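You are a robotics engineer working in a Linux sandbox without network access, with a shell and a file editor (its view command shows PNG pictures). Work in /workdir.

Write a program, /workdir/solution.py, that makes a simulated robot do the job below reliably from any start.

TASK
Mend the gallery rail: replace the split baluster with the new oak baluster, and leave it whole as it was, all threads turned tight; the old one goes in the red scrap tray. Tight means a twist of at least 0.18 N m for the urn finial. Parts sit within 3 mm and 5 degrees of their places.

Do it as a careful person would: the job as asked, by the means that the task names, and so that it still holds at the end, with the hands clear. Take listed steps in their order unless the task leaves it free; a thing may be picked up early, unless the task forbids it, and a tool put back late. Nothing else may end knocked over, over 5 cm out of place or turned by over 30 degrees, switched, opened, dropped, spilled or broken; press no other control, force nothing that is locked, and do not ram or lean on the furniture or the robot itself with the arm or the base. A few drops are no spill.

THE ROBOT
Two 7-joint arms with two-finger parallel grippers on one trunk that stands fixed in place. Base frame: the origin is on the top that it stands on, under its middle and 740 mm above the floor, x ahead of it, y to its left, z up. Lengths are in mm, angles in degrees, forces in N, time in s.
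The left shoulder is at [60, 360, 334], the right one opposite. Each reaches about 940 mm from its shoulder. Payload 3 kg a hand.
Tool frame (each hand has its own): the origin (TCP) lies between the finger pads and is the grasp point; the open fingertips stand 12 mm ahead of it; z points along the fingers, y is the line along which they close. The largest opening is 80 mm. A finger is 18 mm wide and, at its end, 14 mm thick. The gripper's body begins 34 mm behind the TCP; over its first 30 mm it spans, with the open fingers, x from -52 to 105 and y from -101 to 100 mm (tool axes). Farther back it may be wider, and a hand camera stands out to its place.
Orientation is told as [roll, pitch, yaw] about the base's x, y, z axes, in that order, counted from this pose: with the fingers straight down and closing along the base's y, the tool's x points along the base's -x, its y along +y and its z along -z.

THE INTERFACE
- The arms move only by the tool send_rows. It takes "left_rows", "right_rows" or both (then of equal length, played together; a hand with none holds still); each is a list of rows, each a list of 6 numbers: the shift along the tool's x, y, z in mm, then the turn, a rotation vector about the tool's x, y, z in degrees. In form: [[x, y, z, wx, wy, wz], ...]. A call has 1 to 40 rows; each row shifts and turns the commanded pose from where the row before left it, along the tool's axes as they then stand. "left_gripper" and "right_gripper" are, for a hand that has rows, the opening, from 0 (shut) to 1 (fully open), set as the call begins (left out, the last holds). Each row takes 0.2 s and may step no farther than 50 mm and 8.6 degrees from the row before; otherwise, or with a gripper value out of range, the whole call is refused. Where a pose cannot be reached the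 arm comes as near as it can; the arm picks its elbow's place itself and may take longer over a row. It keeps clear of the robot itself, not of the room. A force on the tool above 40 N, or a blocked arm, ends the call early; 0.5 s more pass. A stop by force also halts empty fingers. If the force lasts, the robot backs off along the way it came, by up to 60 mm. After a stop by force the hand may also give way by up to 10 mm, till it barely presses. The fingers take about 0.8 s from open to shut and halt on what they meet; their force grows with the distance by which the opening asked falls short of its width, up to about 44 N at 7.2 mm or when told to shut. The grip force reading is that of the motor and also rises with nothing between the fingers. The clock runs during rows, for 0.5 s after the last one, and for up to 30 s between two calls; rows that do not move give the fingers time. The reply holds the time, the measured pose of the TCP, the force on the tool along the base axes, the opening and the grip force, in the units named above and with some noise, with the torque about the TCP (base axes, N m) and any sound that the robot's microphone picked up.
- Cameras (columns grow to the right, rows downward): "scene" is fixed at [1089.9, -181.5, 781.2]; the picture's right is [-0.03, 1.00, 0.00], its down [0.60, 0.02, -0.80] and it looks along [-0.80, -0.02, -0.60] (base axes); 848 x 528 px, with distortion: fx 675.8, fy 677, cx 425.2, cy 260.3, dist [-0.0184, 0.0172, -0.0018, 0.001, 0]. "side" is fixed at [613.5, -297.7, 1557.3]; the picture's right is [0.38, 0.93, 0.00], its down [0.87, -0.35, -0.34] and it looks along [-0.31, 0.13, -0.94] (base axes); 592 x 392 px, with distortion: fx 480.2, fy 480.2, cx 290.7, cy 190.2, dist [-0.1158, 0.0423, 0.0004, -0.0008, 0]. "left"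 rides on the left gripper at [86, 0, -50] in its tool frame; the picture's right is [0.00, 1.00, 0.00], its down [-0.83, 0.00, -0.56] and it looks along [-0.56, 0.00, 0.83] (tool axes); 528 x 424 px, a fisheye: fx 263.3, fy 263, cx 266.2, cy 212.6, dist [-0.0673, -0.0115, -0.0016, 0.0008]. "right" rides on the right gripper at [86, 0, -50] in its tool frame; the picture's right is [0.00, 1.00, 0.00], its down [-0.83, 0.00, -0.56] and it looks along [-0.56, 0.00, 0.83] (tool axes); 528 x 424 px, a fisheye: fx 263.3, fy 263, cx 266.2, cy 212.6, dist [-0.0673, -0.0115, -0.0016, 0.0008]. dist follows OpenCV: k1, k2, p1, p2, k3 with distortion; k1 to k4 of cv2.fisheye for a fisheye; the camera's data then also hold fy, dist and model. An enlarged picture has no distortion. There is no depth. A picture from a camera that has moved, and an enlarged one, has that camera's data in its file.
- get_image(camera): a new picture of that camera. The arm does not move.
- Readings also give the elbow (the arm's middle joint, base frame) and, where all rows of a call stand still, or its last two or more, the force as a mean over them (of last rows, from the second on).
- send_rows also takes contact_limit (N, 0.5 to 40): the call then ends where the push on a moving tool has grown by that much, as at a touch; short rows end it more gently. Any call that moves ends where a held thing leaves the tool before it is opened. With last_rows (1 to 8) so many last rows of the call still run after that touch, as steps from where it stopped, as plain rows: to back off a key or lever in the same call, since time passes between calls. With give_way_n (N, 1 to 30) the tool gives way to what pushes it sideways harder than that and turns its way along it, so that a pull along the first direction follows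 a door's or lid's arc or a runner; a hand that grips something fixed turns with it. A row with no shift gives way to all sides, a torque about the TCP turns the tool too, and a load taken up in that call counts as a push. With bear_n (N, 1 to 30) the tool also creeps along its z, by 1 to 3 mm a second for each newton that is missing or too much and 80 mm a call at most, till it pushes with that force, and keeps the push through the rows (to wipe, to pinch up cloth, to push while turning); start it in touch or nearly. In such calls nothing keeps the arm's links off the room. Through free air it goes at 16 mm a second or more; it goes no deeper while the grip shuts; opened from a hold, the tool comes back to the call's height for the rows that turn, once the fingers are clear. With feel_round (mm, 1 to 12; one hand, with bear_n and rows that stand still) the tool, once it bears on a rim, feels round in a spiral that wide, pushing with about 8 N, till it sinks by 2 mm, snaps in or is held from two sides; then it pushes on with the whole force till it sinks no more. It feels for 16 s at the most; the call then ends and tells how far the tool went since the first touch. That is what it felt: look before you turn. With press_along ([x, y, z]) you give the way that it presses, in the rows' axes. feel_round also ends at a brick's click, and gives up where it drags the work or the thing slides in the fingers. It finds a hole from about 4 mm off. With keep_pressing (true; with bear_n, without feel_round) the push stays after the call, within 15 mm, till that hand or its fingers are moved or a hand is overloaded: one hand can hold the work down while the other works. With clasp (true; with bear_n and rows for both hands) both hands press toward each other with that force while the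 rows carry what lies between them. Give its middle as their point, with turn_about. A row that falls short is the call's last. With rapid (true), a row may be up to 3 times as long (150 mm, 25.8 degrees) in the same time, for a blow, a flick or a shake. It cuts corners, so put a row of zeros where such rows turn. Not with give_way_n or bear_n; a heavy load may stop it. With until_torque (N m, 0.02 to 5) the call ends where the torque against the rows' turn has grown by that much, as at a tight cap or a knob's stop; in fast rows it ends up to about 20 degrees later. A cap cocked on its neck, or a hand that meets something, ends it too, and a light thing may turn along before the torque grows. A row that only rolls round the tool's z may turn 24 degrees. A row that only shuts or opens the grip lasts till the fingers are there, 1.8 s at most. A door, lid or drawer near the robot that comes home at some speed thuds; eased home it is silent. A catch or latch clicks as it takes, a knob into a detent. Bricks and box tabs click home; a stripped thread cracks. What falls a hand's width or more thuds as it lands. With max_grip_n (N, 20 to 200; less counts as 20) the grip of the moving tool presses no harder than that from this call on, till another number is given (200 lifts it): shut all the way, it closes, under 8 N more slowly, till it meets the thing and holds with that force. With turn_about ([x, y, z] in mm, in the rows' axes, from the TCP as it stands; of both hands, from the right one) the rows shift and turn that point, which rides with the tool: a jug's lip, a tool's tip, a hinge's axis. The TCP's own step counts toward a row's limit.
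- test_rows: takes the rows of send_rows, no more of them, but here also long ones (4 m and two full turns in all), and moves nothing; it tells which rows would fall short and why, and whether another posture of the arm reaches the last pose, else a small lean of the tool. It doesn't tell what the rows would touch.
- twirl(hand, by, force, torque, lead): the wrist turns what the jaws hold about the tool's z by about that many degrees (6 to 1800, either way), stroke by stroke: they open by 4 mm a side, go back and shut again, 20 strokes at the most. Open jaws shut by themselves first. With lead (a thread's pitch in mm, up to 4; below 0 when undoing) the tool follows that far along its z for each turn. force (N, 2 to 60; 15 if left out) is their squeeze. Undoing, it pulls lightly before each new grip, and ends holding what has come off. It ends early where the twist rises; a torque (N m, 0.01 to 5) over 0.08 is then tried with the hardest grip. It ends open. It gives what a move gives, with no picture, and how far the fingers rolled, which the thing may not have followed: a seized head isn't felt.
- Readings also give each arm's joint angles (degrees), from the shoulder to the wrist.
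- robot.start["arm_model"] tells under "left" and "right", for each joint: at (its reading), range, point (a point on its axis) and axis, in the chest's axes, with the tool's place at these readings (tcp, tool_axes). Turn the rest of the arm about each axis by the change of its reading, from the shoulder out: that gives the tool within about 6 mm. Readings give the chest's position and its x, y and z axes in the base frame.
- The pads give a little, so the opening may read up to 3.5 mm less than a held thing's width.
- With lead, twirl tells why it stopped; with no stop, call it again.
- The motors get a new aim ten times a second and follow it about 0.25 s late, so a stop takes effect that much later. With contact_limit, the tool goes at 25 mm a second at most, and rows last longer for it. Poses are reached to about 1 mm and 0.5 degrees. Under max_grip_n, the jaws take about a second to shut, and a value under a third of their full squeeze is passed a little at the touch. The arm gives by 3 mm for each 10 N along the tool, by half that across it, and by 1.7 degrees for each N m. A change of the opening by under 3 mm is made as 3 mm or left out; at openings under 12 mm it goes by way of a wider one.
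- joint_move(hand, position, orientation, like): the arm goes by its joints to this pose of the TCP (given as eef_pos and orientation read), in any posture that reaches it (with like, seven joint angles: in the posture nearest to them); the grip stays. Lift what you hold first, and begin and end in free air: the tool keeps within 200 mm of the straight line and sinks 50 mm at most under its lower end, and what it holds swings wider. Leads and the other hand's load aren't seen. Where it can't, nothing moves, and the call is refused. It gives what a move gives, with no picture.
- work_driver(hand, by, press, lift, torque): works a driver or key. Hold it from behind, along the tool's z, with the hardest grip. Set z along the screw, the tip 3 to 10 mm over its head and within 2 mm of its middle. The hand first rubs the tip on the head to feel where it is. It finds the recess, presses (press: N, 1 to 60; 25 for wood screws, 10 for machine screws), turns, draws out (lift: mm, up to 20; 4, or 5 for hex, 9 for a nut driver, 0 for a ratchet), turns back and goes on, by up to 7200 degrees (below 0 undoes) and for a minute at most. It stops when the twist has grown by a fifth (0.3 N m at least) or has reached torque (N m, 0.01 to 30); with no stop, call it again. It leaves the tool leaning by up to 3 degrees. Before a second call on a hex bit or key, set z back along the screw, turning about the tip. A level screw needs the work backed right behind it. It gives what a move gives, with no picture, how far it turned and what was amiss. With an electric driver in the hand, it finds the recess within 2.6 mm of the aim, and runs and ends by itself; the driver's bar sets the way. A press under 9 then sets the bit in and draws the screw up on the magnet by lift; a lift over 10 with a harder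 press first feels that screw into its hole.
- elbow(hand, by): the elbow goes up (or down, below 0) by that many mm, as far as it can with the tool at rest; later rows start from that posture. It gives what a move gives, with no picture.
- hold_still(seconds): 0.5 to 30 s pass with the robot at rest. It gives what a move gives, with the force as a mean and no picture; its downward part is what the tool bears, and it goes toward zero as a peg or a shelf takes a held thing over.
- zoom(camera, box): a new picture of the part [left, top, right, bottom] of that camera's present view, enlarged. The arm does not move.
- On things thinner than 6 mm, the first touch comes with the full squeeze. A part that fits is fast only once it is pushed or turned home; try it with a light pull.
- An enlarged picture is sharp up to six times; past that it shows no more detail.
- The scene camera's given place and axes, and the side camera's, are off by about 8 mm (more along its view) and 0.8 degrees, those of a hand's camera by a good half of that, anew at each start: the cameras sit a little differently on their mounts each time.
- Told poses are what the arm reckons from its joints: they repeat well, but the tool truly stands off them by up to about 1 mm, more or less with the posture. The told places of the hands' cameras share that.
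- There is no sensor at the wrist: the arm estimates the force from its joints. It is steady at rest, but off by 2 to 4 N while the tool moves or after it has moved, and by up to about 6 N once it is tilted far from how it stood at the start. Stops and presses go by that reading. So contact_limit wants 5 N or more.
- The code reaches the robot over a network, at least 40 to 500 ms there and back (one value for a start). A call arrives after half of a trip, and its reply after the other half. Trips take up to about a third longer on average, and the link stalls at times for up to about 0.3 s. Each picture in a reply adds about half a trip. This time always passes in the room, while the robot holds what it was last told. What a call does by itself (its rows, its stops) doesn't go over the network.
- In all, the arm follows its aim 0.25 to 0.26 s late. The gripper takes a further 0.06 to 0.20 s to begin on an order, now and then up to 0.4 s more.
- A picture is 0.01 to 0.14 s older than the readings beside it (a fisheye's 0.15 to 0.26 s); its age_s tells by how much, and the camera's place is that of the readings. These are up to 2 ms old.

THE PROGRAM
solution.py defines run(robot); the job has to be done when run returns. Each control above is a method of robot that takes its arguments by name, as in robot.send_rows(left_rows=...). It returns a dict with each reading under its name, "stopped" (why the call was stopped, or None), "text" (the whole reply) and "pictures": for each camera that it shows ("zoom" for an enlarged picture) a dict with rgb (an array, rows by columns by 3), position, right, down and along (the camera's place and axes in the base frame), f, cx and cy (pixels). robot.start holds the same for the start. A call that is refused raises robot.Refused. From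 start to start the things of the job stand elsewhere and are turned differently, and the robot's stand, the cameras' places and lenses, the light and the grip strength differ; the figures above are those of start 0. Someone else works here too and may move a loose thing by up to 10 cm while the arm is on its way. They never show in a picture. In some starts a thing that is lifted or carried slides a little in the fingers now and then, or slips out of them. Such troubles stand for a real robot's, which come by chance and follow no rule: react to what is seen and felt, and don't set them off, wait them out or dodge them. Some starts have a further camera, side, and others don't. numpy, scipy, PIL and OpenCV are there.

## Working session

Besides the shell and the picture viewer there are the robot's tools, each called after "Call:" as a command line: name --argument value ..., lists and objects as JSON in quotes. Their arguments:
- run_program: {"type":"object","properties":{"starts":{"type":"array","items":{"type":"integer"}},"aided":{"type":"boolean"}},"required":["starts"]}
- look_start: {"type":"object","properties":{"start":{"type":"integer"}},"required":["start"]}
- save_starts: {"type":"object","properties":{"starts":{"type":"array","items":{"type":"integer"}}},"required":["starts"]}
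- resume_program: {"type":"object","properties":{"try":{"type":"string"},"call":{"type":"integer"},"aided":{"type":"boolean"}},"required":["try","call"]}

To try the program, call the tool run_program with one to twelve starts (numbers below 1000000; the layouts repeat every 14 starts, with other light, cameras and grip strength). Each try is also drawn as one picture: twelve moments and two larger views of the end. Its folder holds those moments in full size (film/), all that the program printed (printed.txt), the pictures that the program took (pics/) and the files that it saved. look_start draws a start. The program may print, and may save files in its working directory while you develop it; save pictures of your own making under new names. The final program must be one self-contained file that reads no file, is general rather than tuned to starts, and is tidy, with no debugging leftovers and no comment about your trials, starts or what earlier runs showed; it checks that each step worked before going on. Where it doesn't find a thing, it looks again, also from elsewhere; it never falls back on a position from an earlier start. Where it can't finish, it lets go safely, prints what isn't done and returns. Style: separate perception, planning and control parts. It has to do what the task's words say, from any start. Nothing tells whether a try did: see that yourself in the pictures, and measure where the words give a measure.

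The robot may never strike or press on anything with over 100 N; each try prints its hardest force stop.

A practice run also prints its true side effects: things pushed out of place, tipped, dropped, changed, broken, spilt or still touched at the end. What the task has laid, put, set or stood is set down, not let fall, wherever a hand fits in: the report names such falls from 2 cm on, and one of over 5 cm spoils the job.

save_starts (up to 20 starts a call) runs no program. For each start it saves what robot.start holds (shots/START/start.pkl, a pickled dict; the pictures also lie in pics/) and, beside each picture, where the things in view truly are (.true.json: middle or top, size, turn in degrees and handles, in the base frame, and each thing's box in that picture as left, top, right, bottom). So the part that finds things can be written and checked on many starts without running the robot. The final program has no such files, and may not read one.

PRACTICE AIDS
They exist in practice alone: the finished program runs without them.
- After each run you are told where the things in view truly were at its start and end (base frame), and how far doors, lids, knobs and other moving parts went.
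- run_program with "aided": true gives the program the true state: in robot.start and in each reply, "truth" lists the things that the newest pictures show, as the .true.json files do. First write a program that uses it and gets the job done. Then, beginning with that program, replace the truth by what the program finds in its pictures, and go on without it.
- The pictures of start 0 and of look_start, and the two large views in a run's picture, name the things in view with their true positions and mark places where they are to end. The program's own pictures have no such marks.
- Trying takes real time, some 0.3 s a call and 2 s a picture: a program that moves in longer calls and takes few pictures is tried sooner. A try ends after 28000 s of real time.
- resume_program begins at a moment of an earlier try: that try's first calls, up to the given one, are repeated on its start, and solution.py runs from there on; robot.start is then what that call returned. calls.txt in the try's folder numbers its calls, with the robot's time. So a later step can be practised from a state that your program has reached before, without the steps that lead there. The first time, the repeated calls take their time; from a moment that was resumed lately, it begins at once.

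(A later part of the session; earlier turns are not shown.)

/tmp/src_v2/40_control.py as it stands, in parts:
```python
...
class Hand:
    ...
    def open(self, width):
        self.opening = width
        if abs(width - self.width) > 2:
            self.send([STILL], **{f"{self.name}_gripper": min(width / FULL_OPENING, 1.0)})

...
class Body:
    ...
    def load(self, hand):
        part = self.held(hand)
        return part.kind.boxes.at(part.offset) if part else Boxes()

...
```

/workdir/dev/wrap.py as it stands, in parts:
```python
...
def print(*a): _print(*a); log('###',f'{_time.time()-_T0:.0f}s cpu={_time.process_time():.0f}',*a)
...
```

Call:
run_program --starts '[1014,1015,1016,1017,1018,1019,1020]'

```text
start 1014: the program ran to its end; ended at 1534 s after 889 calls; force stops 0; side effects: none; picture: runs/054_start1014/film.png
truly, at the start (base frame, mm): gallery base rail middle [154.0, -28.0, 95.0], turned 35.0 degrees; oak baluster middle [63.0, -92.0, 90.0], turned 35.0 degrees; oak baluster middle [108.0, -60.0, 90.0], turned 35.0 degrees; oak baluster middle [154.0, -28.0, 90.0], turned 35.0 degrees; oak baluster middle [418.0, 15.0, 11.0], turned 53.0 degrees; oak baluster middle [246.0, 37.0, 90.0], turned 35.0 degrees; mortised sub rail middle [154.0, -28.0, 157.0], turned 35.0 degrees; molded top rail middle [154.0, -28.0, 173.0], turned 35.0 degrees; urn finial middle [17.0, -125.0, 209.0], turned 35.0 degrees; urn finial middle [291.0, 69.0, 209.0], turned 35.0 degrees; split baluster middle [200.0, 5.0, 90.0], turned 35.0 degrees; red scrap tray top [417.0, 177.0, 4.0], turned 45.0 degrees; red scrap tray middle [417.0, 177.0, 15.0], turned 45.0 degrees
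truly, at the end (base frame, mm): gallery base rail middle [157.0, -27.0, 95.0], turned 35.0 degrees; oak baluster middle [65.0, -91.0, 90.0], turned 35.0 degrees; oak baluster middle [111.0, -59.0, 90.0], turned 35.0 degrees; oak baluster middle [157.0, -27.0, 90.0], turned 35.0 degrees; oak baluster middle [203.0, 5.0, 90.0], turned -145.0 degrees; oak baluster middle [249.0, 37.0, 90.0], turned 35.0 degrees; mortised sub rail middle [157.0, -27.0, 157.0], turned 35.0 degrees; molded top rail middle [157.0, -27.0, 173.0], turned 35.0 degrees; urn finial middle [19.0, -123.0, 209.0], turned -142.0 degrees; urn finial middle [295.0, 69.0, 209.0], turned 122.0 degrees; split baluster middle [417.0, 176.0, 15.0], turned -135.0 degrees; red scrap tray top [417.0, 177.0, 4.0], turned 45.0 degrees
Step: find the parts
Step: take off the first finial
Step: take off the second finial
Step: take off the top rail
Step: take off the sub rail
Step: scrap the split baluster
Step: fit the new baluster
Step: fit the sub rail
Step: fit the top rail
Step: fit the first finial
Step: fit the second finial
Step: check the result
The gallery rail is mended.

start 1015: the program ran to its end; ended at 1479 s after 854 calls; force stops 0; side effects: none; picture: runs/054_start1015/film.png
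truly, at the start (base frame, mm): gallery base rail middle [258.0, 57.0, 95.0], turned 47.0 degrees; oak baluster middle [182.0, -25.0, 90.0], turned 47.0 degrees; oak baluster middle [220.0, 16.0, 90.0], turned 47.0 degrees; oak baluster middle [258.0, 57.0, 90.0], turned 47.0 degrees; oak baluster middle [451.0, 34.0, 11.0], turned 58.0 degrees; oak baluster middle [335.0, 139.0, 90.0], turned 47.0 degrees; mortised sub rail middle [258.0, 57.0, 157.0], turned 47.0 degrees; molded top rail middle [258.0, 57.0, 173.0], turned 47.0 degrees; urn finial middle [144.0, -66.0, 209.0], turned 47.0 degrees; urn finial middle [373.0, 180.0, 209.0], turned 47.0 degrees; split baluster middle [297.0, 98.0, 90.0], turned 47.0 degrees; red scrap tray top [559.0, 247.0, 4.0], turned 45.0 degrees; red scrap tray middle [559.0, 247.0, 15.0], turned 45.0 degrees
truly, at the end (base frame, mm): gallery base rail middle [262.0, 60.0, 95.0], turned 47.0 degrees; oak baluster middle [186.0, -22.0, 90.0], turned 47.0 degrees; oak baluster middle [224.0, 19.0, 90.0], turned 47.0 degrees; oak baluster middle [262.0, 60.0, 90.0], turned 47.0 degrees; oak baluster middle [300.0, 101.0, 90.0], turned -133.0 degrees; oak baluster middle [338.0, 142.0, 90.0], turned 47.0 degrees; mortised sub rail middle [262.0, 60.0, 157.0], turned 47.0 degrees; molded top rail middle [262.0, 60.0, 173.0], turned 47.0 degrees; urn finial middle [148.0, -64.0, 209.0], turned 47.0 degrees; urn finial middle [376.0, 183.0, 209.0], turned 41.0 degrees; split baluster middle [559.0, 248.0, 15.0], turned -135.0 degrees; red scrap tray top [559.0, 247.0, 4.0], turned 45.0 degrees
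Step: find the parts
Step: take off the first finial
Step: take off the second finial
Step: take off the top rail
Step: take off the sub rail
Step: scrap the split baluster
Step: fit the new baluster
Step: fit the sub rail
Step: fit the top rail
Step: fit the first finial
Step: fit the second finial
Step: check the result
The gallery rail is mended.

start 1016: the program ran to its end; ended at 1468 s after 945 calls; force stops 0; side effects: none; picture: runs/054_start1016/film.png
truly, at the start (base frame, mm): gallery base rail middle [265.0, -17.0, 95.0], turned 46.0 degrees; oak baluster middle [188.0, -98.0, 90.0], turned 46.0 degrees; oak baluster middle [227.0, -58.0, 90.0], turned 46.0 degrees; oak baluster middle [265.0, -17.0, 90.0], turned 46.0 degrees; oak baluster middle [517.0, 95.0, 11.0], turned 38.0 degrees; oak baluster middle [342.0, 64.0, 90.0], turned 46.0 degrees; mortised sub rail middle [265.0, -17.0, 157.0], turned 46.0 degrees; molded top rail middle [265.0, -17.0, 173.0], turned 46.0 degrees; urn finial middle [149.0, -139.0, 209.0], turned 46.0 degrees; urn finial middle [381.0, 104.0, 209.0], turned 46.0 degrees; split baluster middle [304.0, 23.0, 90.0], turned 46.0 degrees; red scrap tray top [559.0, 247.0, 4.0], turned 45.0 degrees
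truly, at the end (base frame, mm): gallery base rail middle [267.0, -17.0, 95.0], turned 46.0 degrees; oak baluster middle [189.0, -98.0, 90.0], turned 46.0 degrees; oak baluster middle [228.0, -58.0, 90.0], turned 46.0 degrees; oak baluster middle [266.0, -17.0, 90.0], turned 46.0 degrees; oak baluster middle [305.0, 24.0, 90.0], turned -134.0 degrees; oak baluster middle [344.0, 64.0, 90.0], turned 46.0 degrees; mortised sub rail middle [266.0, -17.0, 157.0], turned 46.0 degrees; molded top rail middle [266.0, -17.0, 173.0], turned 46.0 degrees; urn finial middle [150.0, -138.0, 209.0], turned 72.0 degrees; urn finial middle [383.0, 104.0, 209.0], turned 47.0 degrees; split baluster middle [559.0, 247.0, 15.0], turned 45.0 degrees; red scrap tray top [559.0, 247.0, 4.0], turned 45.0 degrees
Step: find the parts
Step: take off the first finial
Step: take off the second finial
Step: take off the top rail
Setback: the right hand was stopped: stopped in row 2 (right hand): the held thing left the tool; the commanded pose is now the measured one
Step: find the top rail
Step: take off the sub rail
Step: scrap the split baluster
Setback: the split baluster did not come to rest where it should
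Step: put the split baluster aside
Step: scrap the split baluster
Step: fit the new baluster
Step: fit the sub rail
Step: fit the top rail
Step: fit the first finial
Step: fit the second finial
Step: check the result
The gallery rail is mended.

start 1017: the program ran to its end; ended at 2288 s after 1196 calls; force stops 0; side effects: none; picture: runs/054_start1017/film.png
truly, at the start (base frame, mm): gallery base rail middle [121.0, -100.0, 95.0], turned 45.0 degrees; oak baluster middle [42.0, -179.0, 90.0], turned 45.0 degrees; oak baluster middle [81.0, -139.0, 90.0], turned 45.0 degrees; oak baluster middle [121.0, -100.0, 90.0], turned 45.0 degrees; oak baluster middle [383.0, -63.0, 11.0], turned 42.0 degrees; oak baluster middle [200.0, -21.0, 90.0], turned 45.0 degrees; mortised sub rail middle [121.0, -100.0, 157.0], turned 45.0 degrees; molded top rail middle [121.0, -100.0, 173.0], turned 45.0 degrees; urn finial middle [2.0, -219.0, 209.0], turned 45.0 degrees; urn finial middle [240.0, 19.0, 209.0], turned 45.0 degrees; split baluster middle [161.0, -60.0, 90.0], turned 45.0 degrees; red scrap tray top [417.0, 106.0, 4.0], turned 45.0 degrees
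truly, at the end (base frame, mm): gallery base rail middle [120.0, -99.0, 95.0], turned 45.0 degrees; oak baluster middle [40.0, -178.0, 90.0], turned 45.0 degrees; oak baluster middle [80.0, -139.0, 90.0], turned 45.0 degrees; oak baluster middle [119.0, -100.0, 90.0], turned 45.0 degrees; oak baluster middle [159.0, -60.0, 90.0], turned -135.0 degrees; oak baluster middle [199.0, -21.0, 90.0], turned 45.0 degrees; mortised sub rail middle [119.0, -99.0, 157.0], turned 45.0 degrees; molded top rail middle [119.0, -100.0, 173.0], turned 45.0 degrees; urn finial middle [1.0, -218.0, 209.0], turned 90.0 degrees; urn finial middle [239.0, 19.0, 209.0], turned -82.0 degrees; split baluster middle [418.0, 105.0, 15.0], turned -135.0 degrees; red scrap tray top [417.0, 106.0, 4.0], turned 45.0 degrees
Step: find the parts
Step: take off the first finial
Step: take off the second finial
Step: take off the top rail
Step: take off the sub rail
Step: scrap the split baluster
Step: fit the new baluster
Step: fit the sub rail
Step: fit the top rail
Step: fit the first finial
Step: fit the second finial
Setback: the left hand was stopped: stopped in row 8 (left hand): the held thing left the tool; the commanded pose is now the measured one
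Step: find the second finial
Step: fit the second finial
Step: check the result
The gallery rail is mended.

start 1018: the program ran to its end; ended at 2207 s after 974 calls; force stops 0; side effects: none; picture: runs/054_start1018/film.png
truly, at the start (base frame, mm): gallery base rail middle [131.0, -81.0, 95.0], turned 50.0 degrees; oak baluster middle [59.0, -167.0, 90.0], turned 50.0 degrees; oak baluster middle [95.0, -124.0, 90.0], turned 50.0 degrees; oak baluster middle [131.0, -81.0, 90.0], turned 50.0 degrees; oak baluster middle [375.0, -84.0, 11.0], turned 29.0 degrees; oak baluster middle [203.0, 5.0, 90.0], turned 50.0 degrees; mortised sub rail middle [131.0, -81.0, 157.0], turned 50.0 degrees; molded top rail middle [131.0, -81.0, 173.0], turned 50.0 degrees; urn finial middle [24.0, -210.0, 209.0], turned 50.0 degrees; urn finial middle [239.0, 48.0, 209.0], turned 50.0 degrees; split baluster middle [167.0, -38.0, 90.0], turned 50.0 degrees; red scrap tray top [417.0, 106.0, 4.0], turned 45.0 degrees
truly, at the end (base frame, mm): gallery base rail middle [132.0, -81.0, 95.0], turned 50.0 degrees; oak baluster middle [59.0, -166.0, 90.0], turned 50.0 degrees; oak baluster middle [95.0, -124.0, 90.0], turned 50.0 degrees; oak baluster middle [131.0, -81.0, 90.0], turned 50.0 degrees; oak baluster middle [168.0, -38.0, 90.0], turned -130.0 degrees; oak baluster middle [204.0, 4.0, 90.0], turned 50.0 degrees; mortised sub rail middle [131.0, -81.0, 157.0], turned 50.0 degrees; molded top rail middle [132.0, -81.0, 173.0], turned 50.0 degrees; urn finial middle [23.0, -209.0, 209.0], turned 101.0 degrees; urn finial middle [241.0, 47.0, 209.0], turned 52.0 degrees; split baluster middle [417.0, 106.0, 15.0], turned 137.0 degrees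; red scrap tray top [417.0, 106.0, 4.0], turned 45.0 degrees
Step: find the parts
Step: take off the first finial
Step: take off the second finial
Step: take off the top rail
Step: take off the sub rail
Step: scrap the split baluster
Setback: the left arm was stopped: stopped (left hand): the held thing left the tool; the commanded pose is now the measured one
Step: find the split baluster
Step: scrap the split baluster
Step: fit the new baluster
Step: fit the sub rail
Step: fit the top rail
Step: fit the first finial
Step: fit the second finial
Step: check the result
The gallery rail is mended.

start 1019: the program ran to its end; ended at 3345 s after 1854 calls; force stops 1, the hardest at 40 N; side effects: gallery finial0 on the floor; picture: runs/054_start1019/film.png
truly, at the start (base frame, mm): gallery base rail middle [199.0, -58.0, 95.0], turned 84.0 degrees; oak baluster middle [187.0, -170.0, 90.0], turned 84.0 degrees; oak baluster middle [193.0, -114.0, 90.0], turned 84.0 degrees; oak baluster middle [199.0, -58.0, 90.0], turned 84.0 degrees; oak baluster middle [348.0, 144.0, 11.0], turned 100.0 degrees; oak baluster middle [211.0, 53.0, 90.0], turned 84.0 degrees; mortised sub rail middle [199.0, -58.0, 157.0], turned 84.0 degrees; molded top rail middle [199.0, -58.0, 173.0], turned 84.0 degrees; urn finial middle [181.0, -225.0, 209.0], turned 84.0 degrees; urn finial middle [217.0, 109.0, 209.0], turned 84.0 degrees; split baluster middle [205.0, -3.0, 90.0], turned 84.0 degrees; red scrap tray top [220.0, 270.0, 4.0], turned 90.0 degrees
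truly, at the end (base frame, mm): gallery base rail middle [201.0, -58.0, 95.0], turned 84.0 degrees; oak baluster middle [189.0, -169.0, 90.0], turned 84.0 degrees; oak baluster middle [195.0, -113.0, 90.0], turned 84.0 degrees; oak baluster middle [201.0, -58.0, 90.0], turned 84.0 degrees; oak baluster middle [207.0, -2.0, 90.0], turned -96.0 degrees; oak baluster middle [213.0, 54.0, 90.0], turned 84.0 degrees; mortised sub rail middle [201.0, -57.0, 157.0], turned 84.0 degrees; molded top rail middle [201.0, -58.0, 173.0], turned 84.0 degrees; urn finial middle [1325.0, -1032.0, -722.0], turned 128.0 degrees; urn finial middle [183.0, -225.0, 209.0], turned -149.0 degrees; split baluster middle [221.0, 269.0, 15.0], turned -90.0 degrees; red scrap tray top [220.0, 270.0, 4.0], turned 90.0 degrees
truly, parts that move: air press platen slides from 0 (shut) to 100 (open) mm: 0 at the start, 0 to 0 on the way, 0 at the end
Step: find the parts
Step: take off the first finial
Step: take off the second finial
Step: take off the top rail
Setback: the right arm was stopped: stopped (right hand): the held thing left the tool; the commanded pose is now the measured one
Step: find the top rail
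Step: take off the sub rail
Step: scrap the split baluster
Step: fit the new baluster
Step: fit the sub rail
Step: fit the top rail
Step: fit the first finial
Setback: the first finial is not where it was
Step: find the first finial
Step: fit the first finial
Step: fit the second finial
Setback: the second finial is not where it was
Step: find the second finial
Setback: the second finial was not found
Step: find the second finial
Setback: the right arm was stopped: stopped (right hand): the force on the tool passed its limit at 40 N (the readings are from after the stop); the commanded pose is now the measured one
Step: find the second finial
Setback: the second finial was not found
Step: find the second finial
Setback: the second finial was not found
Step: find the second finial
Setback: the second finial was not found
Step: find the second finial
Setback: the second finial was not found
Not done: second finial not in its place; second finial not tight.

start 1020: the program ran to its end; ended at 1437 s after 865 calls; force stops 0; side effects: none; picture: runs/054_start1020/film.png
truly, at the start (base frame, mm): gallery base rail middle [210.0, 4.0, 95.0], turned 41.0 degrees; oak baluster middle [126.0, -70.0, 90.0], turned 41.0 degrees; oak baluster middle [168.0, -33.0, 90.0], turned 41.0 degrees; oak baluster middle [210.0, 4.0, 90.0], turned 41.0 degrees; oak baluster middle [502.0, 92.0, 11.0], turned 56.0 degrees; oak baluster middle [294.0, 78.0, 90.0], turned 41.0 degrees; mortised sub rail middle [210.0, 4.0, 157.0], turned 41.0 degrees; molded top rail middle [210.0, 4.0, 173.0], turned 41.0 degrees; urn finial middle [84.0, -107.0, 209.0], turned 41.0 degrees; urn finial middle [336.0, 115.0, 209.0], turned 41.0 degrees; split baluster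 middle [252.0, 41.0, 90.0], turned 41.0 degrees; red scrap tray top [488.0, 247.0, 4.0], turned 45.0 degrees; red scrap tray middle [488.0, 247.0, 15.0], turned 45.0 degrees
truly, at the end (base frame, mm): gallery base rail middle [213.0, 4.0, 95.0], turned 41.0 degrees; oak baluster middle [128.0, -68.0, 90.0], turned 41.0 degrees; oak baluster middle [170.0, -32.0, 90.0], turned 41.0 degrees; oak baluster middle [213.0, 5.0, 90.0], turned 41.0 degrees; oak baluster middle [255.0, 41.0, 90.0], turned -139.0 degrees; oak baluster middle [298.0, 77.0, 90.0], turned 40.0 degrees; mortised sub rail middle [213.0, 5.0, 157.0], turned 41.0 degrees; molded top rail middle [213.0, 5.0, 173.0], turned 41.0 degrees; urn finial middle [85.0, -105.0, 209.0], turned 69.0 degrees; urn finial middle [340.0, 114.0, 209.0], turned 39.0 degrees; split baluster middle [488.0, 247.0, 15.0], turned 45.0 degrees; red scrap tray top [488.0, 247.0, 4.0], turned 45.0 degrees
Step: find the parts
Step: take off the first finial
Step: take off the second finial
Step: take off the top rail
Step: take off the sub rail
Step: scrap the split baluster
Setback: the left arm was stopped: stopped (left hand): the held thing left the tool; the commanded pose is now the measured one
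Step: find the split baluster
Step: scrap the split baluster
Step: fit the new baluster
Step: fit the sub rail
Step: fit the top rail
Step: fit the first finial
Step: fit the second finial
Step: check the result
The gallery rail is mended.
```

View /workdir/runs/054_start1019/film.png

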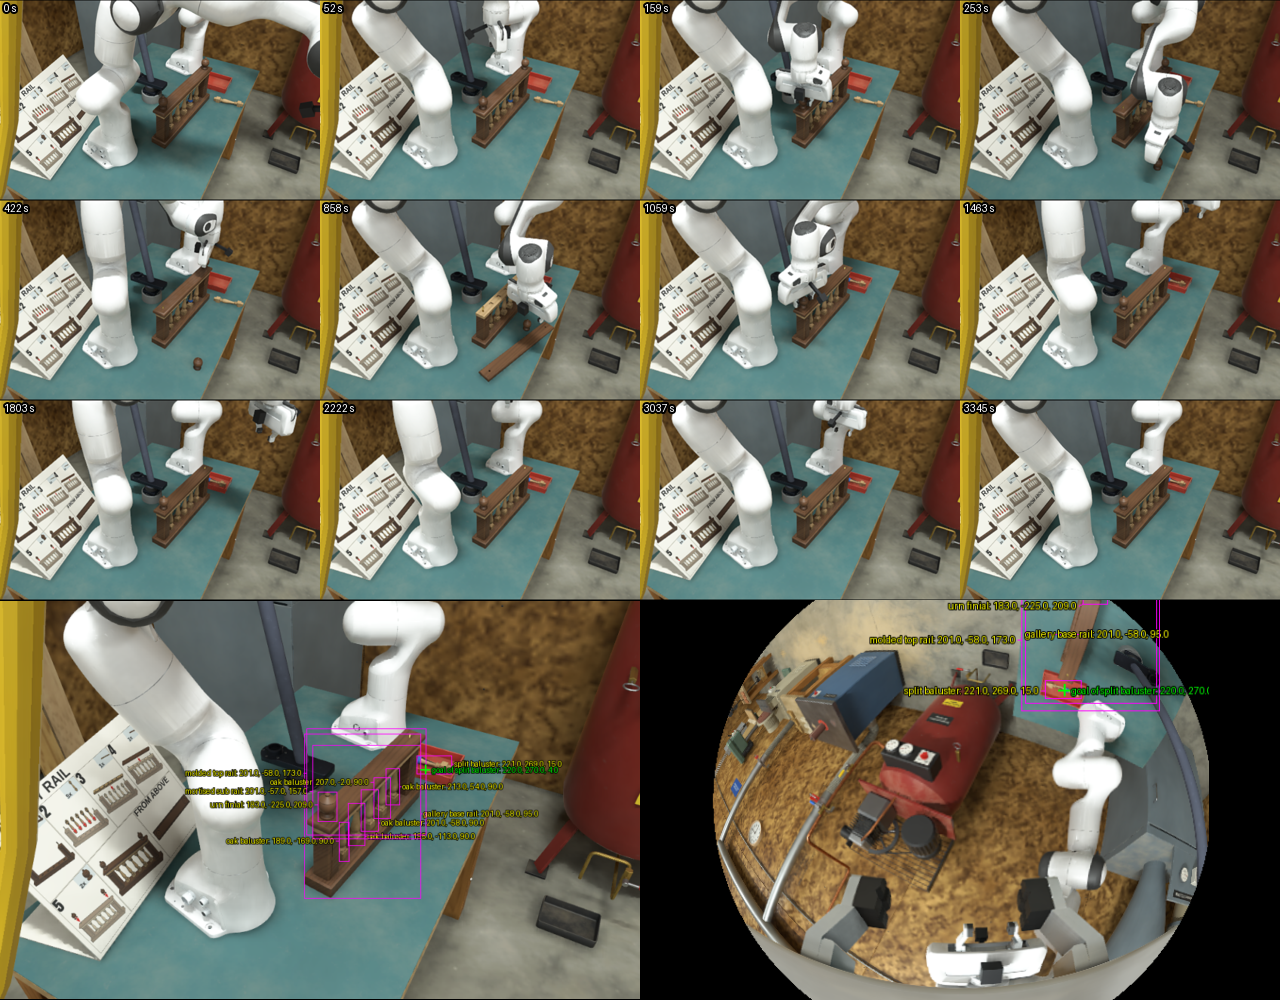

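```bash
cd /workdir/runs/054_start1019; ls; ls film | head -30; ls pics | wc -l; wc -l calls.txt; grep -n "stop" calls.txt | grep -v "asked" | cut -c1-200 | head -20; sed -n 1,12p calls.txt | cut -c1-200
```

```text
calls.txt
film
film.png
pics
printed.txt
solution.py
00_0s.png
01_52s.png
02_159s.png
03_253s.png
04_422s.png
05_858s.png
06_1059s.png
07_1463s.png
08_1803s.png
09_2222s.png
10_3037s.png
11_3345s.png
670
1852 calls.txt
1 1.3 s joint_move
2 3.0 s joint_move
3 4.3 s joint_move
4 5.7 s joint_move
5 8.1 s joint_move
6 10.6 s joint_move
7 13.0 s joint_move
8 13.9 s send_rows
9 14.2 s get_image
10 15.7 s joint_move
11 17.4 s joint_move
12 19.1 s joint_move
```

```bash
cd /workdir/runs/054_start1019; ls pics | grep png | tr '\n' ' ' | cut -c1-6000; echo; cat pics/$(ls pics | grep json | sed -n 100p) | head -c 600
```

```text
000_left.png 000_right.png 000_scene.png 000_side.png 011_left.png 017_left.png 020_left.png 025_left.png 031_left.png 032_zoom.png 034_zoom.png 037_left.png 038_zoom.png 039_zoom.png 046_left.png 047_zoom.png 048_zoom.png 053_left.png 054_zoom.png 055_zoom.png 060_left.png 061_zoom.png 062_zoom.png 067_zoom.png 071_zoom.png 077_left.png 078_zoom.png 080_zoom.png 083_left.png 1001_left.png 1006_left.png 1009_left.png 1022_left.png 1044_right.png 1047_right.png 1051_right.png 1055_right.png 1061_zoom.png 1064_zoom.png 1069_zoom.png 1077_right.png 1081_right.png 1085_right.png 1088_right.png 1104_zoom.png 1120_zoom.png 1144_left.png 1147_left.png 1151_left.png 1157_left.png 1172_zoom.png 1184_left.png 1189_left.png 1192_left.png 1203_left.png 1216_zoom.png 1219_zoom.png 1228_zoom.png 1240_right.png 1243_right.png 1247_right.png 1251_right.png 1257_zoom.png 1260_zoom.png 1270_zoom.png 1283_right.png 1287_right.png 1291_right.png 1295_right.png 1309_zoom.png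 1324_zoom.png 1335_zoom.png 1348_left.png 1351_left.png 1355_left.png 1361_left.png 1378_zoom.png 1389_left.png 1394_left.png 1397_left.png 140_left.png 1410_left.png 1424_zoom.png 1429_zoom.png 1434_zoom.png 143_left.png 1445_right.png 1448_right.png 144_zoom.png 1452_right.png 1456_right.png 1462_zoom.png 1465_zoom.png 1479_zoom.png 1491_right.png 1495_right.png 1499_right.png 1502_right.png 1516_zoom.png 1527_zoom.png 1539_zoom.png 1550_left.png 1553_left.png 1557_left.png 1563_left.png 1578_zoom.png 157_left.png 158_zoom.png 1594_zoom.png 1598_left.png 1603_left.png 1606_left.png 1618_left.png 1634_zoom.png 1640_zoom.png 1650_right.png 1653_right.png 1657_right.png 1661_right.png 1667_zoom.png 166_left.png 1670_zoom.png 1685_zoom.png 1697_right.png 1701_right.png 1705_right.png 1718_right.png 1732_zoom.png 1743_zoom.png 1753_left.png 1756_left.png 1760_left.png 1766_left.png 1773_zoom.png 1782_zoom.png 178_right.png 1790_left.png 1795_left.png 1798_left.png 179_zoom.png 1809_left.png 180_zoom.png 1816_zoom.png 1824_zoom.png 1833_right.png 1836_right.png 1840_right.png 1844_right.png 184_right.png 1850_zoom.png 1853_zoom.png 1857_zoom.png 185_zoom.png 1867_right.png 186_zoom.png 1871_right.png 1875_right.png 1889_right.png 1905_zoom.png 190_right.png 1914_zoom.png 191_zoom.png 1920_zoom.png 192_zoom.png 195_right.png 196_zoom.png 197_zoom.png 204_right.png 205_zoom.png 206_zoom.png 212_right.png 213_zoom.png 214_zoom.png 217_right.png 265_right.png 268_right.png 269_zoom.png 285_right.png 286_zoom.png 293_right.png 300_right.png 301_zoom.png 302_zoom.png 305_right.png 310_right.png 311_zoom.png 312_zoom.png 313_zoom.png 331_left.png 337_left.png 341_left.png 345_left.png 349_zoom.png 350_zoom.png 356_left.png 357_zoom.png 358_zoom.png 361_left.png 368_left.png 369_zoom.png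 370_zoom.png 374_left.png 375_zoom.png 376_zoom.png 379_left.png 380_zoom.png 381_zoom.png 389_left.png 394_left.png 395_zoom.png 396_zoom.png 397_zoom.png 400_left.png 407_left.png 408_zoom.png 409_zoom.png 414_left.png 415_zoom.png 416_zoom.png 419_left.png 420_zoom.png 421_zoom.png 428_left.png 431_left.png 432_zoom.png 436_left.png 441_left.png 442_zoom.png 443_zoom.png 449_left.png 450_zoom.png 451_zoom.png 452_left.png 453_zoom.png 454_zoom.png 455_zoom.png 471_left.png 472_zoom.png 473_zoom.png 476_left.png 477_zoom.png 478_zoom.png 482_left.png 486_left.png 487_zoom.png 488_zoom.png 493_left.png 494_zoom.png 495_zoom.png 498_left.png 504_left.png 505_zoom.png 506_zoom.png 511_left.png 512_zoom.png 513_zoom.png 520_left.png 521_zoom.png 522_zoom.png 525_left.png 526_zoom.png 527_zoom.png 531_left.png 534_left.png 535_zoom.png 536_zoom.png 542_left.png 543_zoom.png 544_zoom.png 547_left.png 558_left.png 559_zoom.png 560_zoom.png 566_left.png 567_zoom.png 568_zoom.png 574_left.png 575_zoom.png 576_zoom.png 581_left.png 582_zoom.png 584_zoom.png 588_left.png 595_left.png 599_left.png 602_left.png 608_left.png 613_left.png 617_zoom.png 624_left.png 625_zoom.png 628_left.png 633_left.png 634_zoom.png 650_left.png 651_zoom.png 652_left.png 653_zoom.png 654_zoom.png 655_zoom.png 733_left.png 734_zoom.png 735_zoom.png 736_left.png 751_right.png 763_left.png 766_left.png 770_left.png 776_left.png 793_zoom.png 805_left.png 810_left.png 813_left.png 823_left.png 837_zoom.png 845_zoom.png 861_right.png 864_right.png 869_right.png 873_right.png 879_zoom.png 882_zoom.png 891_zoom.png 904_right.png 908_right.png 912_right.png 916_right.png 923_zoom.png 933_zoom.png 945_zoom.png 957_left.png 960_left.png 964_left.png 970_left.png 985_zoom.png 

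{"position": [146.6, -794.5, 272.6], "right": [-0.9717, -0.2366, -0.0039], "down": [-0.1979, 0.8038, 0.5609], "along": [-0.1296, 0.5458, -0.8278], "f": 1415.3, "cx": 282.6, "cy": 520.0, "age_s": 0.178}
```

```bash
cd /workdir/runs/054_start1019; python3 - <<'E'
import cv2,numpy as np,json
names=['293_right','300_right','305_right','310_right','331_left','337_left','341_left','345_left']
ims=[]
for n in names:
    im=cv2.imread(f'pics/{n}.png'); im=(255*(im/255.)**.7).astype('u1'); cv2.putText(im,n,(5,20),0,0.6,(0,255,255),2); ims.append(cv2.resize(im,(440,353)))
    print(n,json.load(open(f'pics/{n}.json'))['position'])
cv2.imwrite('/tmp/m.png',np.vstack([np.hstack(ims[:4]),np.hstack(ims[4:])]))
E
sed -n 305,332p calls.txt | tr '\n' ';'; echo; sed -n 900,1045p calls.txt | awk '{printf "%s:%s:%s ",$1,$2,substr($4,1,5)}'
```

```text
293_right [415.2, -124.2, 152.7]
300_right [190.6, -170.8, 409.5]
305_right [194.8, -123.1, 293.7]
310_right [193.7, -132.9, 305.0]
331_left [564.1, -90.7, 488.8]
337_left [462.7, -317.7, 489.2]
341_left [342.7, -299.1, 489.3]
345_left [273.6, -139.4, 489.3]
305 590.8 s joint_move;306 593.4 s joint_move;307 594.3 s send_rows;308 594.5 s zoom;309 594.9 s zoom;310 626.1 s send_rows;311 628.2 s joint_move;312 630.3 s joint_move;313 631.2 s send_rows;314 631.4 s get_image;315 632.0 s zoom;316 632.3 s zoom;317 634.6 s send_rows;318 635.6 s send_rows;319 635.8 s get_image;320 638.8 s send_rows;321 640.1 s send_rows;322 641.5 s send_rows;323 643.0 s send_rows;324 646.5 s send_rows;325 647.4 s send_rows;326 647.6 s get_image;327 648.1 s zoom;328 648.4 s zoom;329 650.5 s joint_move;330 652.4 s joint_move;331 653.3 s send_rows;332 653.5 s get_image;
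900:1638.1:get_i 901:1639.9:joint 902:1642.0:joint 903:1643.0:send_ 904:1643.2:get_i 905:1646.0:joint 906:1648.8:joint 907:1651.4:joint 908:1654.0:joint 909:1654.9:send_ 910:1655.1:get_i 911:1664.1:joint 912:1666.9:joint 913:1669.8:joint 914:1672.0:joint 915:1674.0:joint 916:1676.2:joint 917:1677.6:joint 918:1678.9:joint 919:1680.1:joint 920:1681.6:joint 921:1683.6:joint 922:1685.6:joint 923:1687.5:joint 924:1688.4:send_ 925:1688.6:zoom 926:1694.0:joint 927:1696.0:joint 928:1712.0:send_ 929:1714.3:send_ 930:1715.6:joint 931:1717.5:joint 932:1718.8:joint 933:1720.6:joint 934:1722.7:joint 935:1724.8:joint 936:1726.9:joint 937:1729.1:joint 938:1730.1:send_ 939:1730.3:get_i 940:1732.1:joint 941:1733.9:joint 942:1736.4:joint 943:1737.3:send_ 944:1737.5:get_i 945:1739.5:joint 946:1740.4:send_ 947:1740.7:get_i 948:1745.8:joint 949:1747.6:joint 950:1749.6:joint 951:1751.8:joint 952:1754.1:joint 953:1756.2:joint 954:1757.5:joint 955:1758.8:joint 956:1760.1:joint 957:1761.5:joint 958:1763.0:joint 959:1764.1:send_ 960:1764.3:get_i 961:1771.0:joint 962:1772.4:joint 963:1774.0:joint 964:1775.2:joint 965:1776.6:joint 966:1778.3:joint 967:1779.9:joint 968:1781.6:joint 969:1783.2:joint 970:1785.5:joint 971:1787.5:joint 972:1788.9:joint 973:1790.7:joint 974:1792.3:joint 975:1794.0:joint 976:1795.8:joint 977:1797.8:joint 978:1799.8:joint 979:1802.6:joint 980:1803.5:send_ 981:1803.7:get_i 982:1806.0:joint 983:1807.0:send_ 984:1807.3:get_i 985:1809.1:joint 986:1810.5:joint 987:1811.5:send_ 988:1811.7:get_i 989:1814.1:joint 990:1815.3:joint 991:1817.0:send_ 992:1817.2:get_i 993:1822.6:joint 994:1824.8:joint 995:1827.1:joint 996:1829.4:joint 997:1830.3:send_ 998:1830.5:zoom 999:1832.5:joint 1000:1833.5:send_ 1001:1833.8:zoom 1002:1837.0:joint 1003:1839.5:joint 1004:1842.0:joint 1005:1843.0:send_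 1006:1843.2:zoom 1007:1848.4:joint 1008:1849.8:joint 1009:1851.3:joint 1010:1853.7:joint 1011:1856.0:joint 1012:1857.7:joint 1013:1859.4:send_ 1014:1859.7:get_i 1015:1861.8:joint 1016:1863.8:joint 1017:1864.7:send_ 1018:1864.9:get_i 1019:1866.7:joint 1020:1868.1:joint 1021:1869.0:send_ 1022:1869.2:get_i 1023:1872.3:joint 1024:1873.3:send_ 1025:1873.5:get_i 1026:1881.8:joint 1027:1883.4:joint 1028:1885.5:joint 1029:1888.0:joint 1030:1889.5:joint 1031:1890.9:joint 1032:1892.3:joint 1033:1893.5:joint 1034:1894.8:joint 1035:1896.0:joint 1036:1898.9:joint 1037:1901.8:joint 1038:1904.8:joint 1039:1905.7:send_ 1040:1905.9:zoom 1041:1912.5:joint 1042:1915.3:joint 1043:1918.2:joint 1044:1919.2:joint 1045:1920.5:joint 
```

View /tmp/m.png

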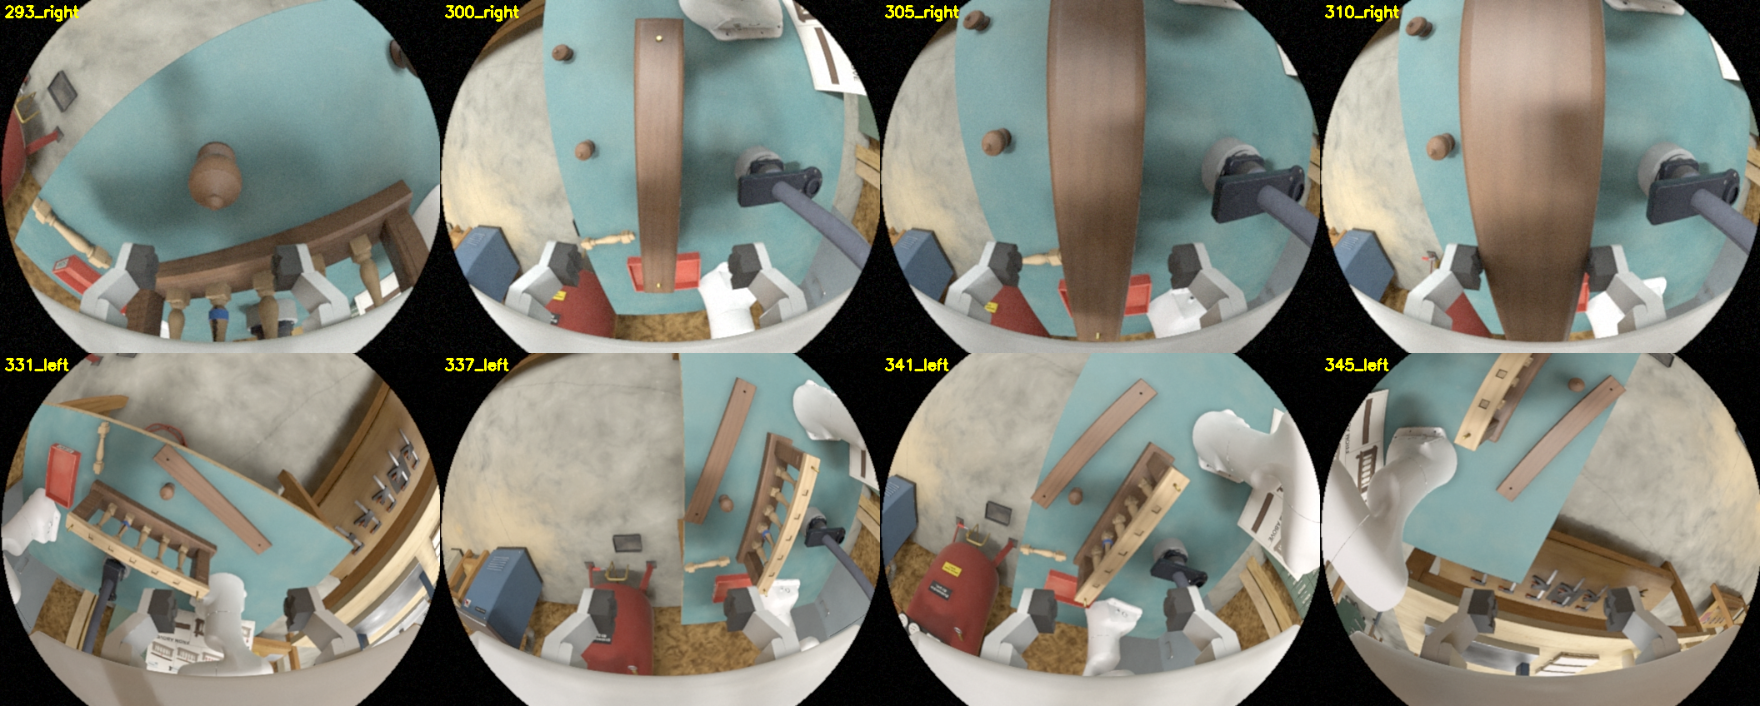

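```bash
cd /workdir/runs/054_start1019; python3 - <<'E'
import cv2,numpy as np,json,glob,os
fs=sorted(glob.glob('pics/*.json'),key=lambda f:int(os.path.basename(f).split('_')[0]))
for f in fs:
    n=int(os.path.basename(f).split('_')[0])
    if 751<=n<=1125:
        j=json.load(open(f)); p=np.array(j['position']); a=np.array(j['along']); print(os.path.basename(f)[:-5],p.round(),a.round(2), 'looks at',(p-a*p[2]/a[2]).round()[:2] if 'zoom' in f else '')
names=['861_right','904_right','912_right','916_right','923_zoom','933_zoom','945_zoom','957_left']
ims=[]
for n in names:
    im=cv2.imread(f'pics/{n}.png'); im=(255*(im/255.)**.7).astype('u1'); im=cv2.resize(im,(440,353)); cv2.putText(im,n,(5,20),0,0.6,(0,255,255),2); ims.append(im)
cv2.imwrite('/tmp/m.png',np.vstack([np.hstack(ims[:4]),np.hstack(ims[4:])]))
E
```

```text
751_right [415. -38. 152.] [-0.48 -0.28 -0.83] looks at 
763_left [ 463. -273.  489.] [-0.3   0.47 -0.83] looks at 
766_left [ 625. -117.  490.] [-0.43  0.36 -0.83] looks at 
770_left [ 335. -172.  489.] [-0.25  0.5  -0.83] looks at 
776_left [ 135. -328.  489.] [ 0.51  0.24 -0.83] looks at 
793_zoom [-246.  387.  271.] [-0.2  -0.53 -0.83] looks at [-313.  214.]
805_left [617. 180. 489.] [-0.53  0.17 -0.83] looks at 
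810_left [ 415. -247.  489.] [-0.28  0.48 -0.83] looks at 
813_left [ 274. -298.  490.] [-0.43  0.36 -0.83] looks at 
823_left [-252.  256.  490.] [ 0.5  -0.26 -0.83] looks at 
837_zoom [ 67.  63. 271.] [ 0.5   0.26 -0.83] looks at [231. 148.]
845_zoom [ 154. -214.  281.] [ 0.05  0.56 -0.83] looks at [172. -24.]
861_right [503.  80. 491.] [-0.4  -0.4  -0.83] looks at 
864_right [613. 190. 491.] [-0.4  -0.4  -0.83] looks at 
869_right [323. 239. 491.] [-0.22 -0.52 -0.83] looks at 
873_right [ 548. -135.  492.] [-0.51 -0.24 -0.83] looks at 
879_zoom [ 190. -572.  272.] [-0.13 -0.55 -0.83] looks at [ 148. -753.]
882_zoom [ 105. -558.  274.] [-0.1  -0.55 -0.83] looks at [  73. -740.]
891_zoom [-286. -101.  374.] [ 0.12 -0.55 -0.83] looks at [-231. -349.]
904_right [601. 137. 492.] [-0.49  0.27 -0.83] looks at 
908_right [442. 129. 492.] [-0.34 -0.44 -0.83] looks at 
912_right [144.  74. 491.] [-0.1  -0.55 -0.83] looks at 
916_right [175. 198. 491.] [-0.55 -0.12 -0.83] looks at 
923_zoom [-298. -368.  374.] [ 0.56 -0.01 -0.83] looks at [ -42. -372.]
933_zoom [-310.  -66.  364.] [ 0.55  0.1  -0.83] looks at [-67. -21.]
945_zoom [  60. -783.  284.] [ 0.22  0.52 -0.83] looks at [ 135. -606.]
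957_left [ 463. -272.  489.] [-0.3   0.47 -0.83] looks at 
960_left [ 625. -117.  489.] [-0.43  0.36 -0.83] looks at 
964_left [ 335. -172.  490.] [-0.26  0.5  -0.83] looks at 
970_left [ 134. -328.  489.] [ 0.51  0.24 -0.83] looks at 
985_zoom [-250.  157.  271.] [-0.17  0.54 -0.83] looks at [-307.  333.]
1001_left [617. 180. 489.] [-0.54  0.17 -0.83] looks at 
1006_left [ 416. -247.  489.] [-0.28  0.48 -0.83] looks at 
1009_left [ 275. -298.  489.] [-0.43  0.37 -0.83] looks at 
1022_left [-252.  257.  490.] [ 0.5  -0.26 -0.83] looks at 
1044_right [503.  80. 491.] [-0.4  -0.4  -0.83] looks at 
1047_right [612. 190. 492.] [-0.39 -0.4  -0.83] looks at 
1051_right [322. 238. 491.] [-0.22 -0.51 -0.83] looks at 
1055_right [ 548. -135.  491.] [-0.51 -0.24 -0.83] looks at 
1061_zoom [ 112. -556.  273.] [-0.13 -0.55 -0.83] looks at [  68. -736.]
1064_zoom [ 186. -571.  273.] [-0.1  -0.55 -0.83] looks at [ 153. -753.]
1069_zoom [ 346. -796.  272.] [-0.12  0.55 -0.83] looks at [ 307. -613.]
1077_right [600. 137. 491.] [-0.49  0.27 -0.83] looks at 
1081_right [441. 130. 491.] [-0.35 -0.45 -0.83] looks at 
1085_right [144.  74. 491.] [-0.11 -0.55 -0.83] looks at 
1088_right [175. 197. 491.] [-0.55 -0.12 -0.83] looks at 
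1104_zoom [-313.  -19.  363.] [ 0.56 -0.05 -0.82] looks at [-65. -40.]
1120_zoom [322. 383. 284.] [-0.13 -0.55 -0.83] looks at [279. 195.]
```

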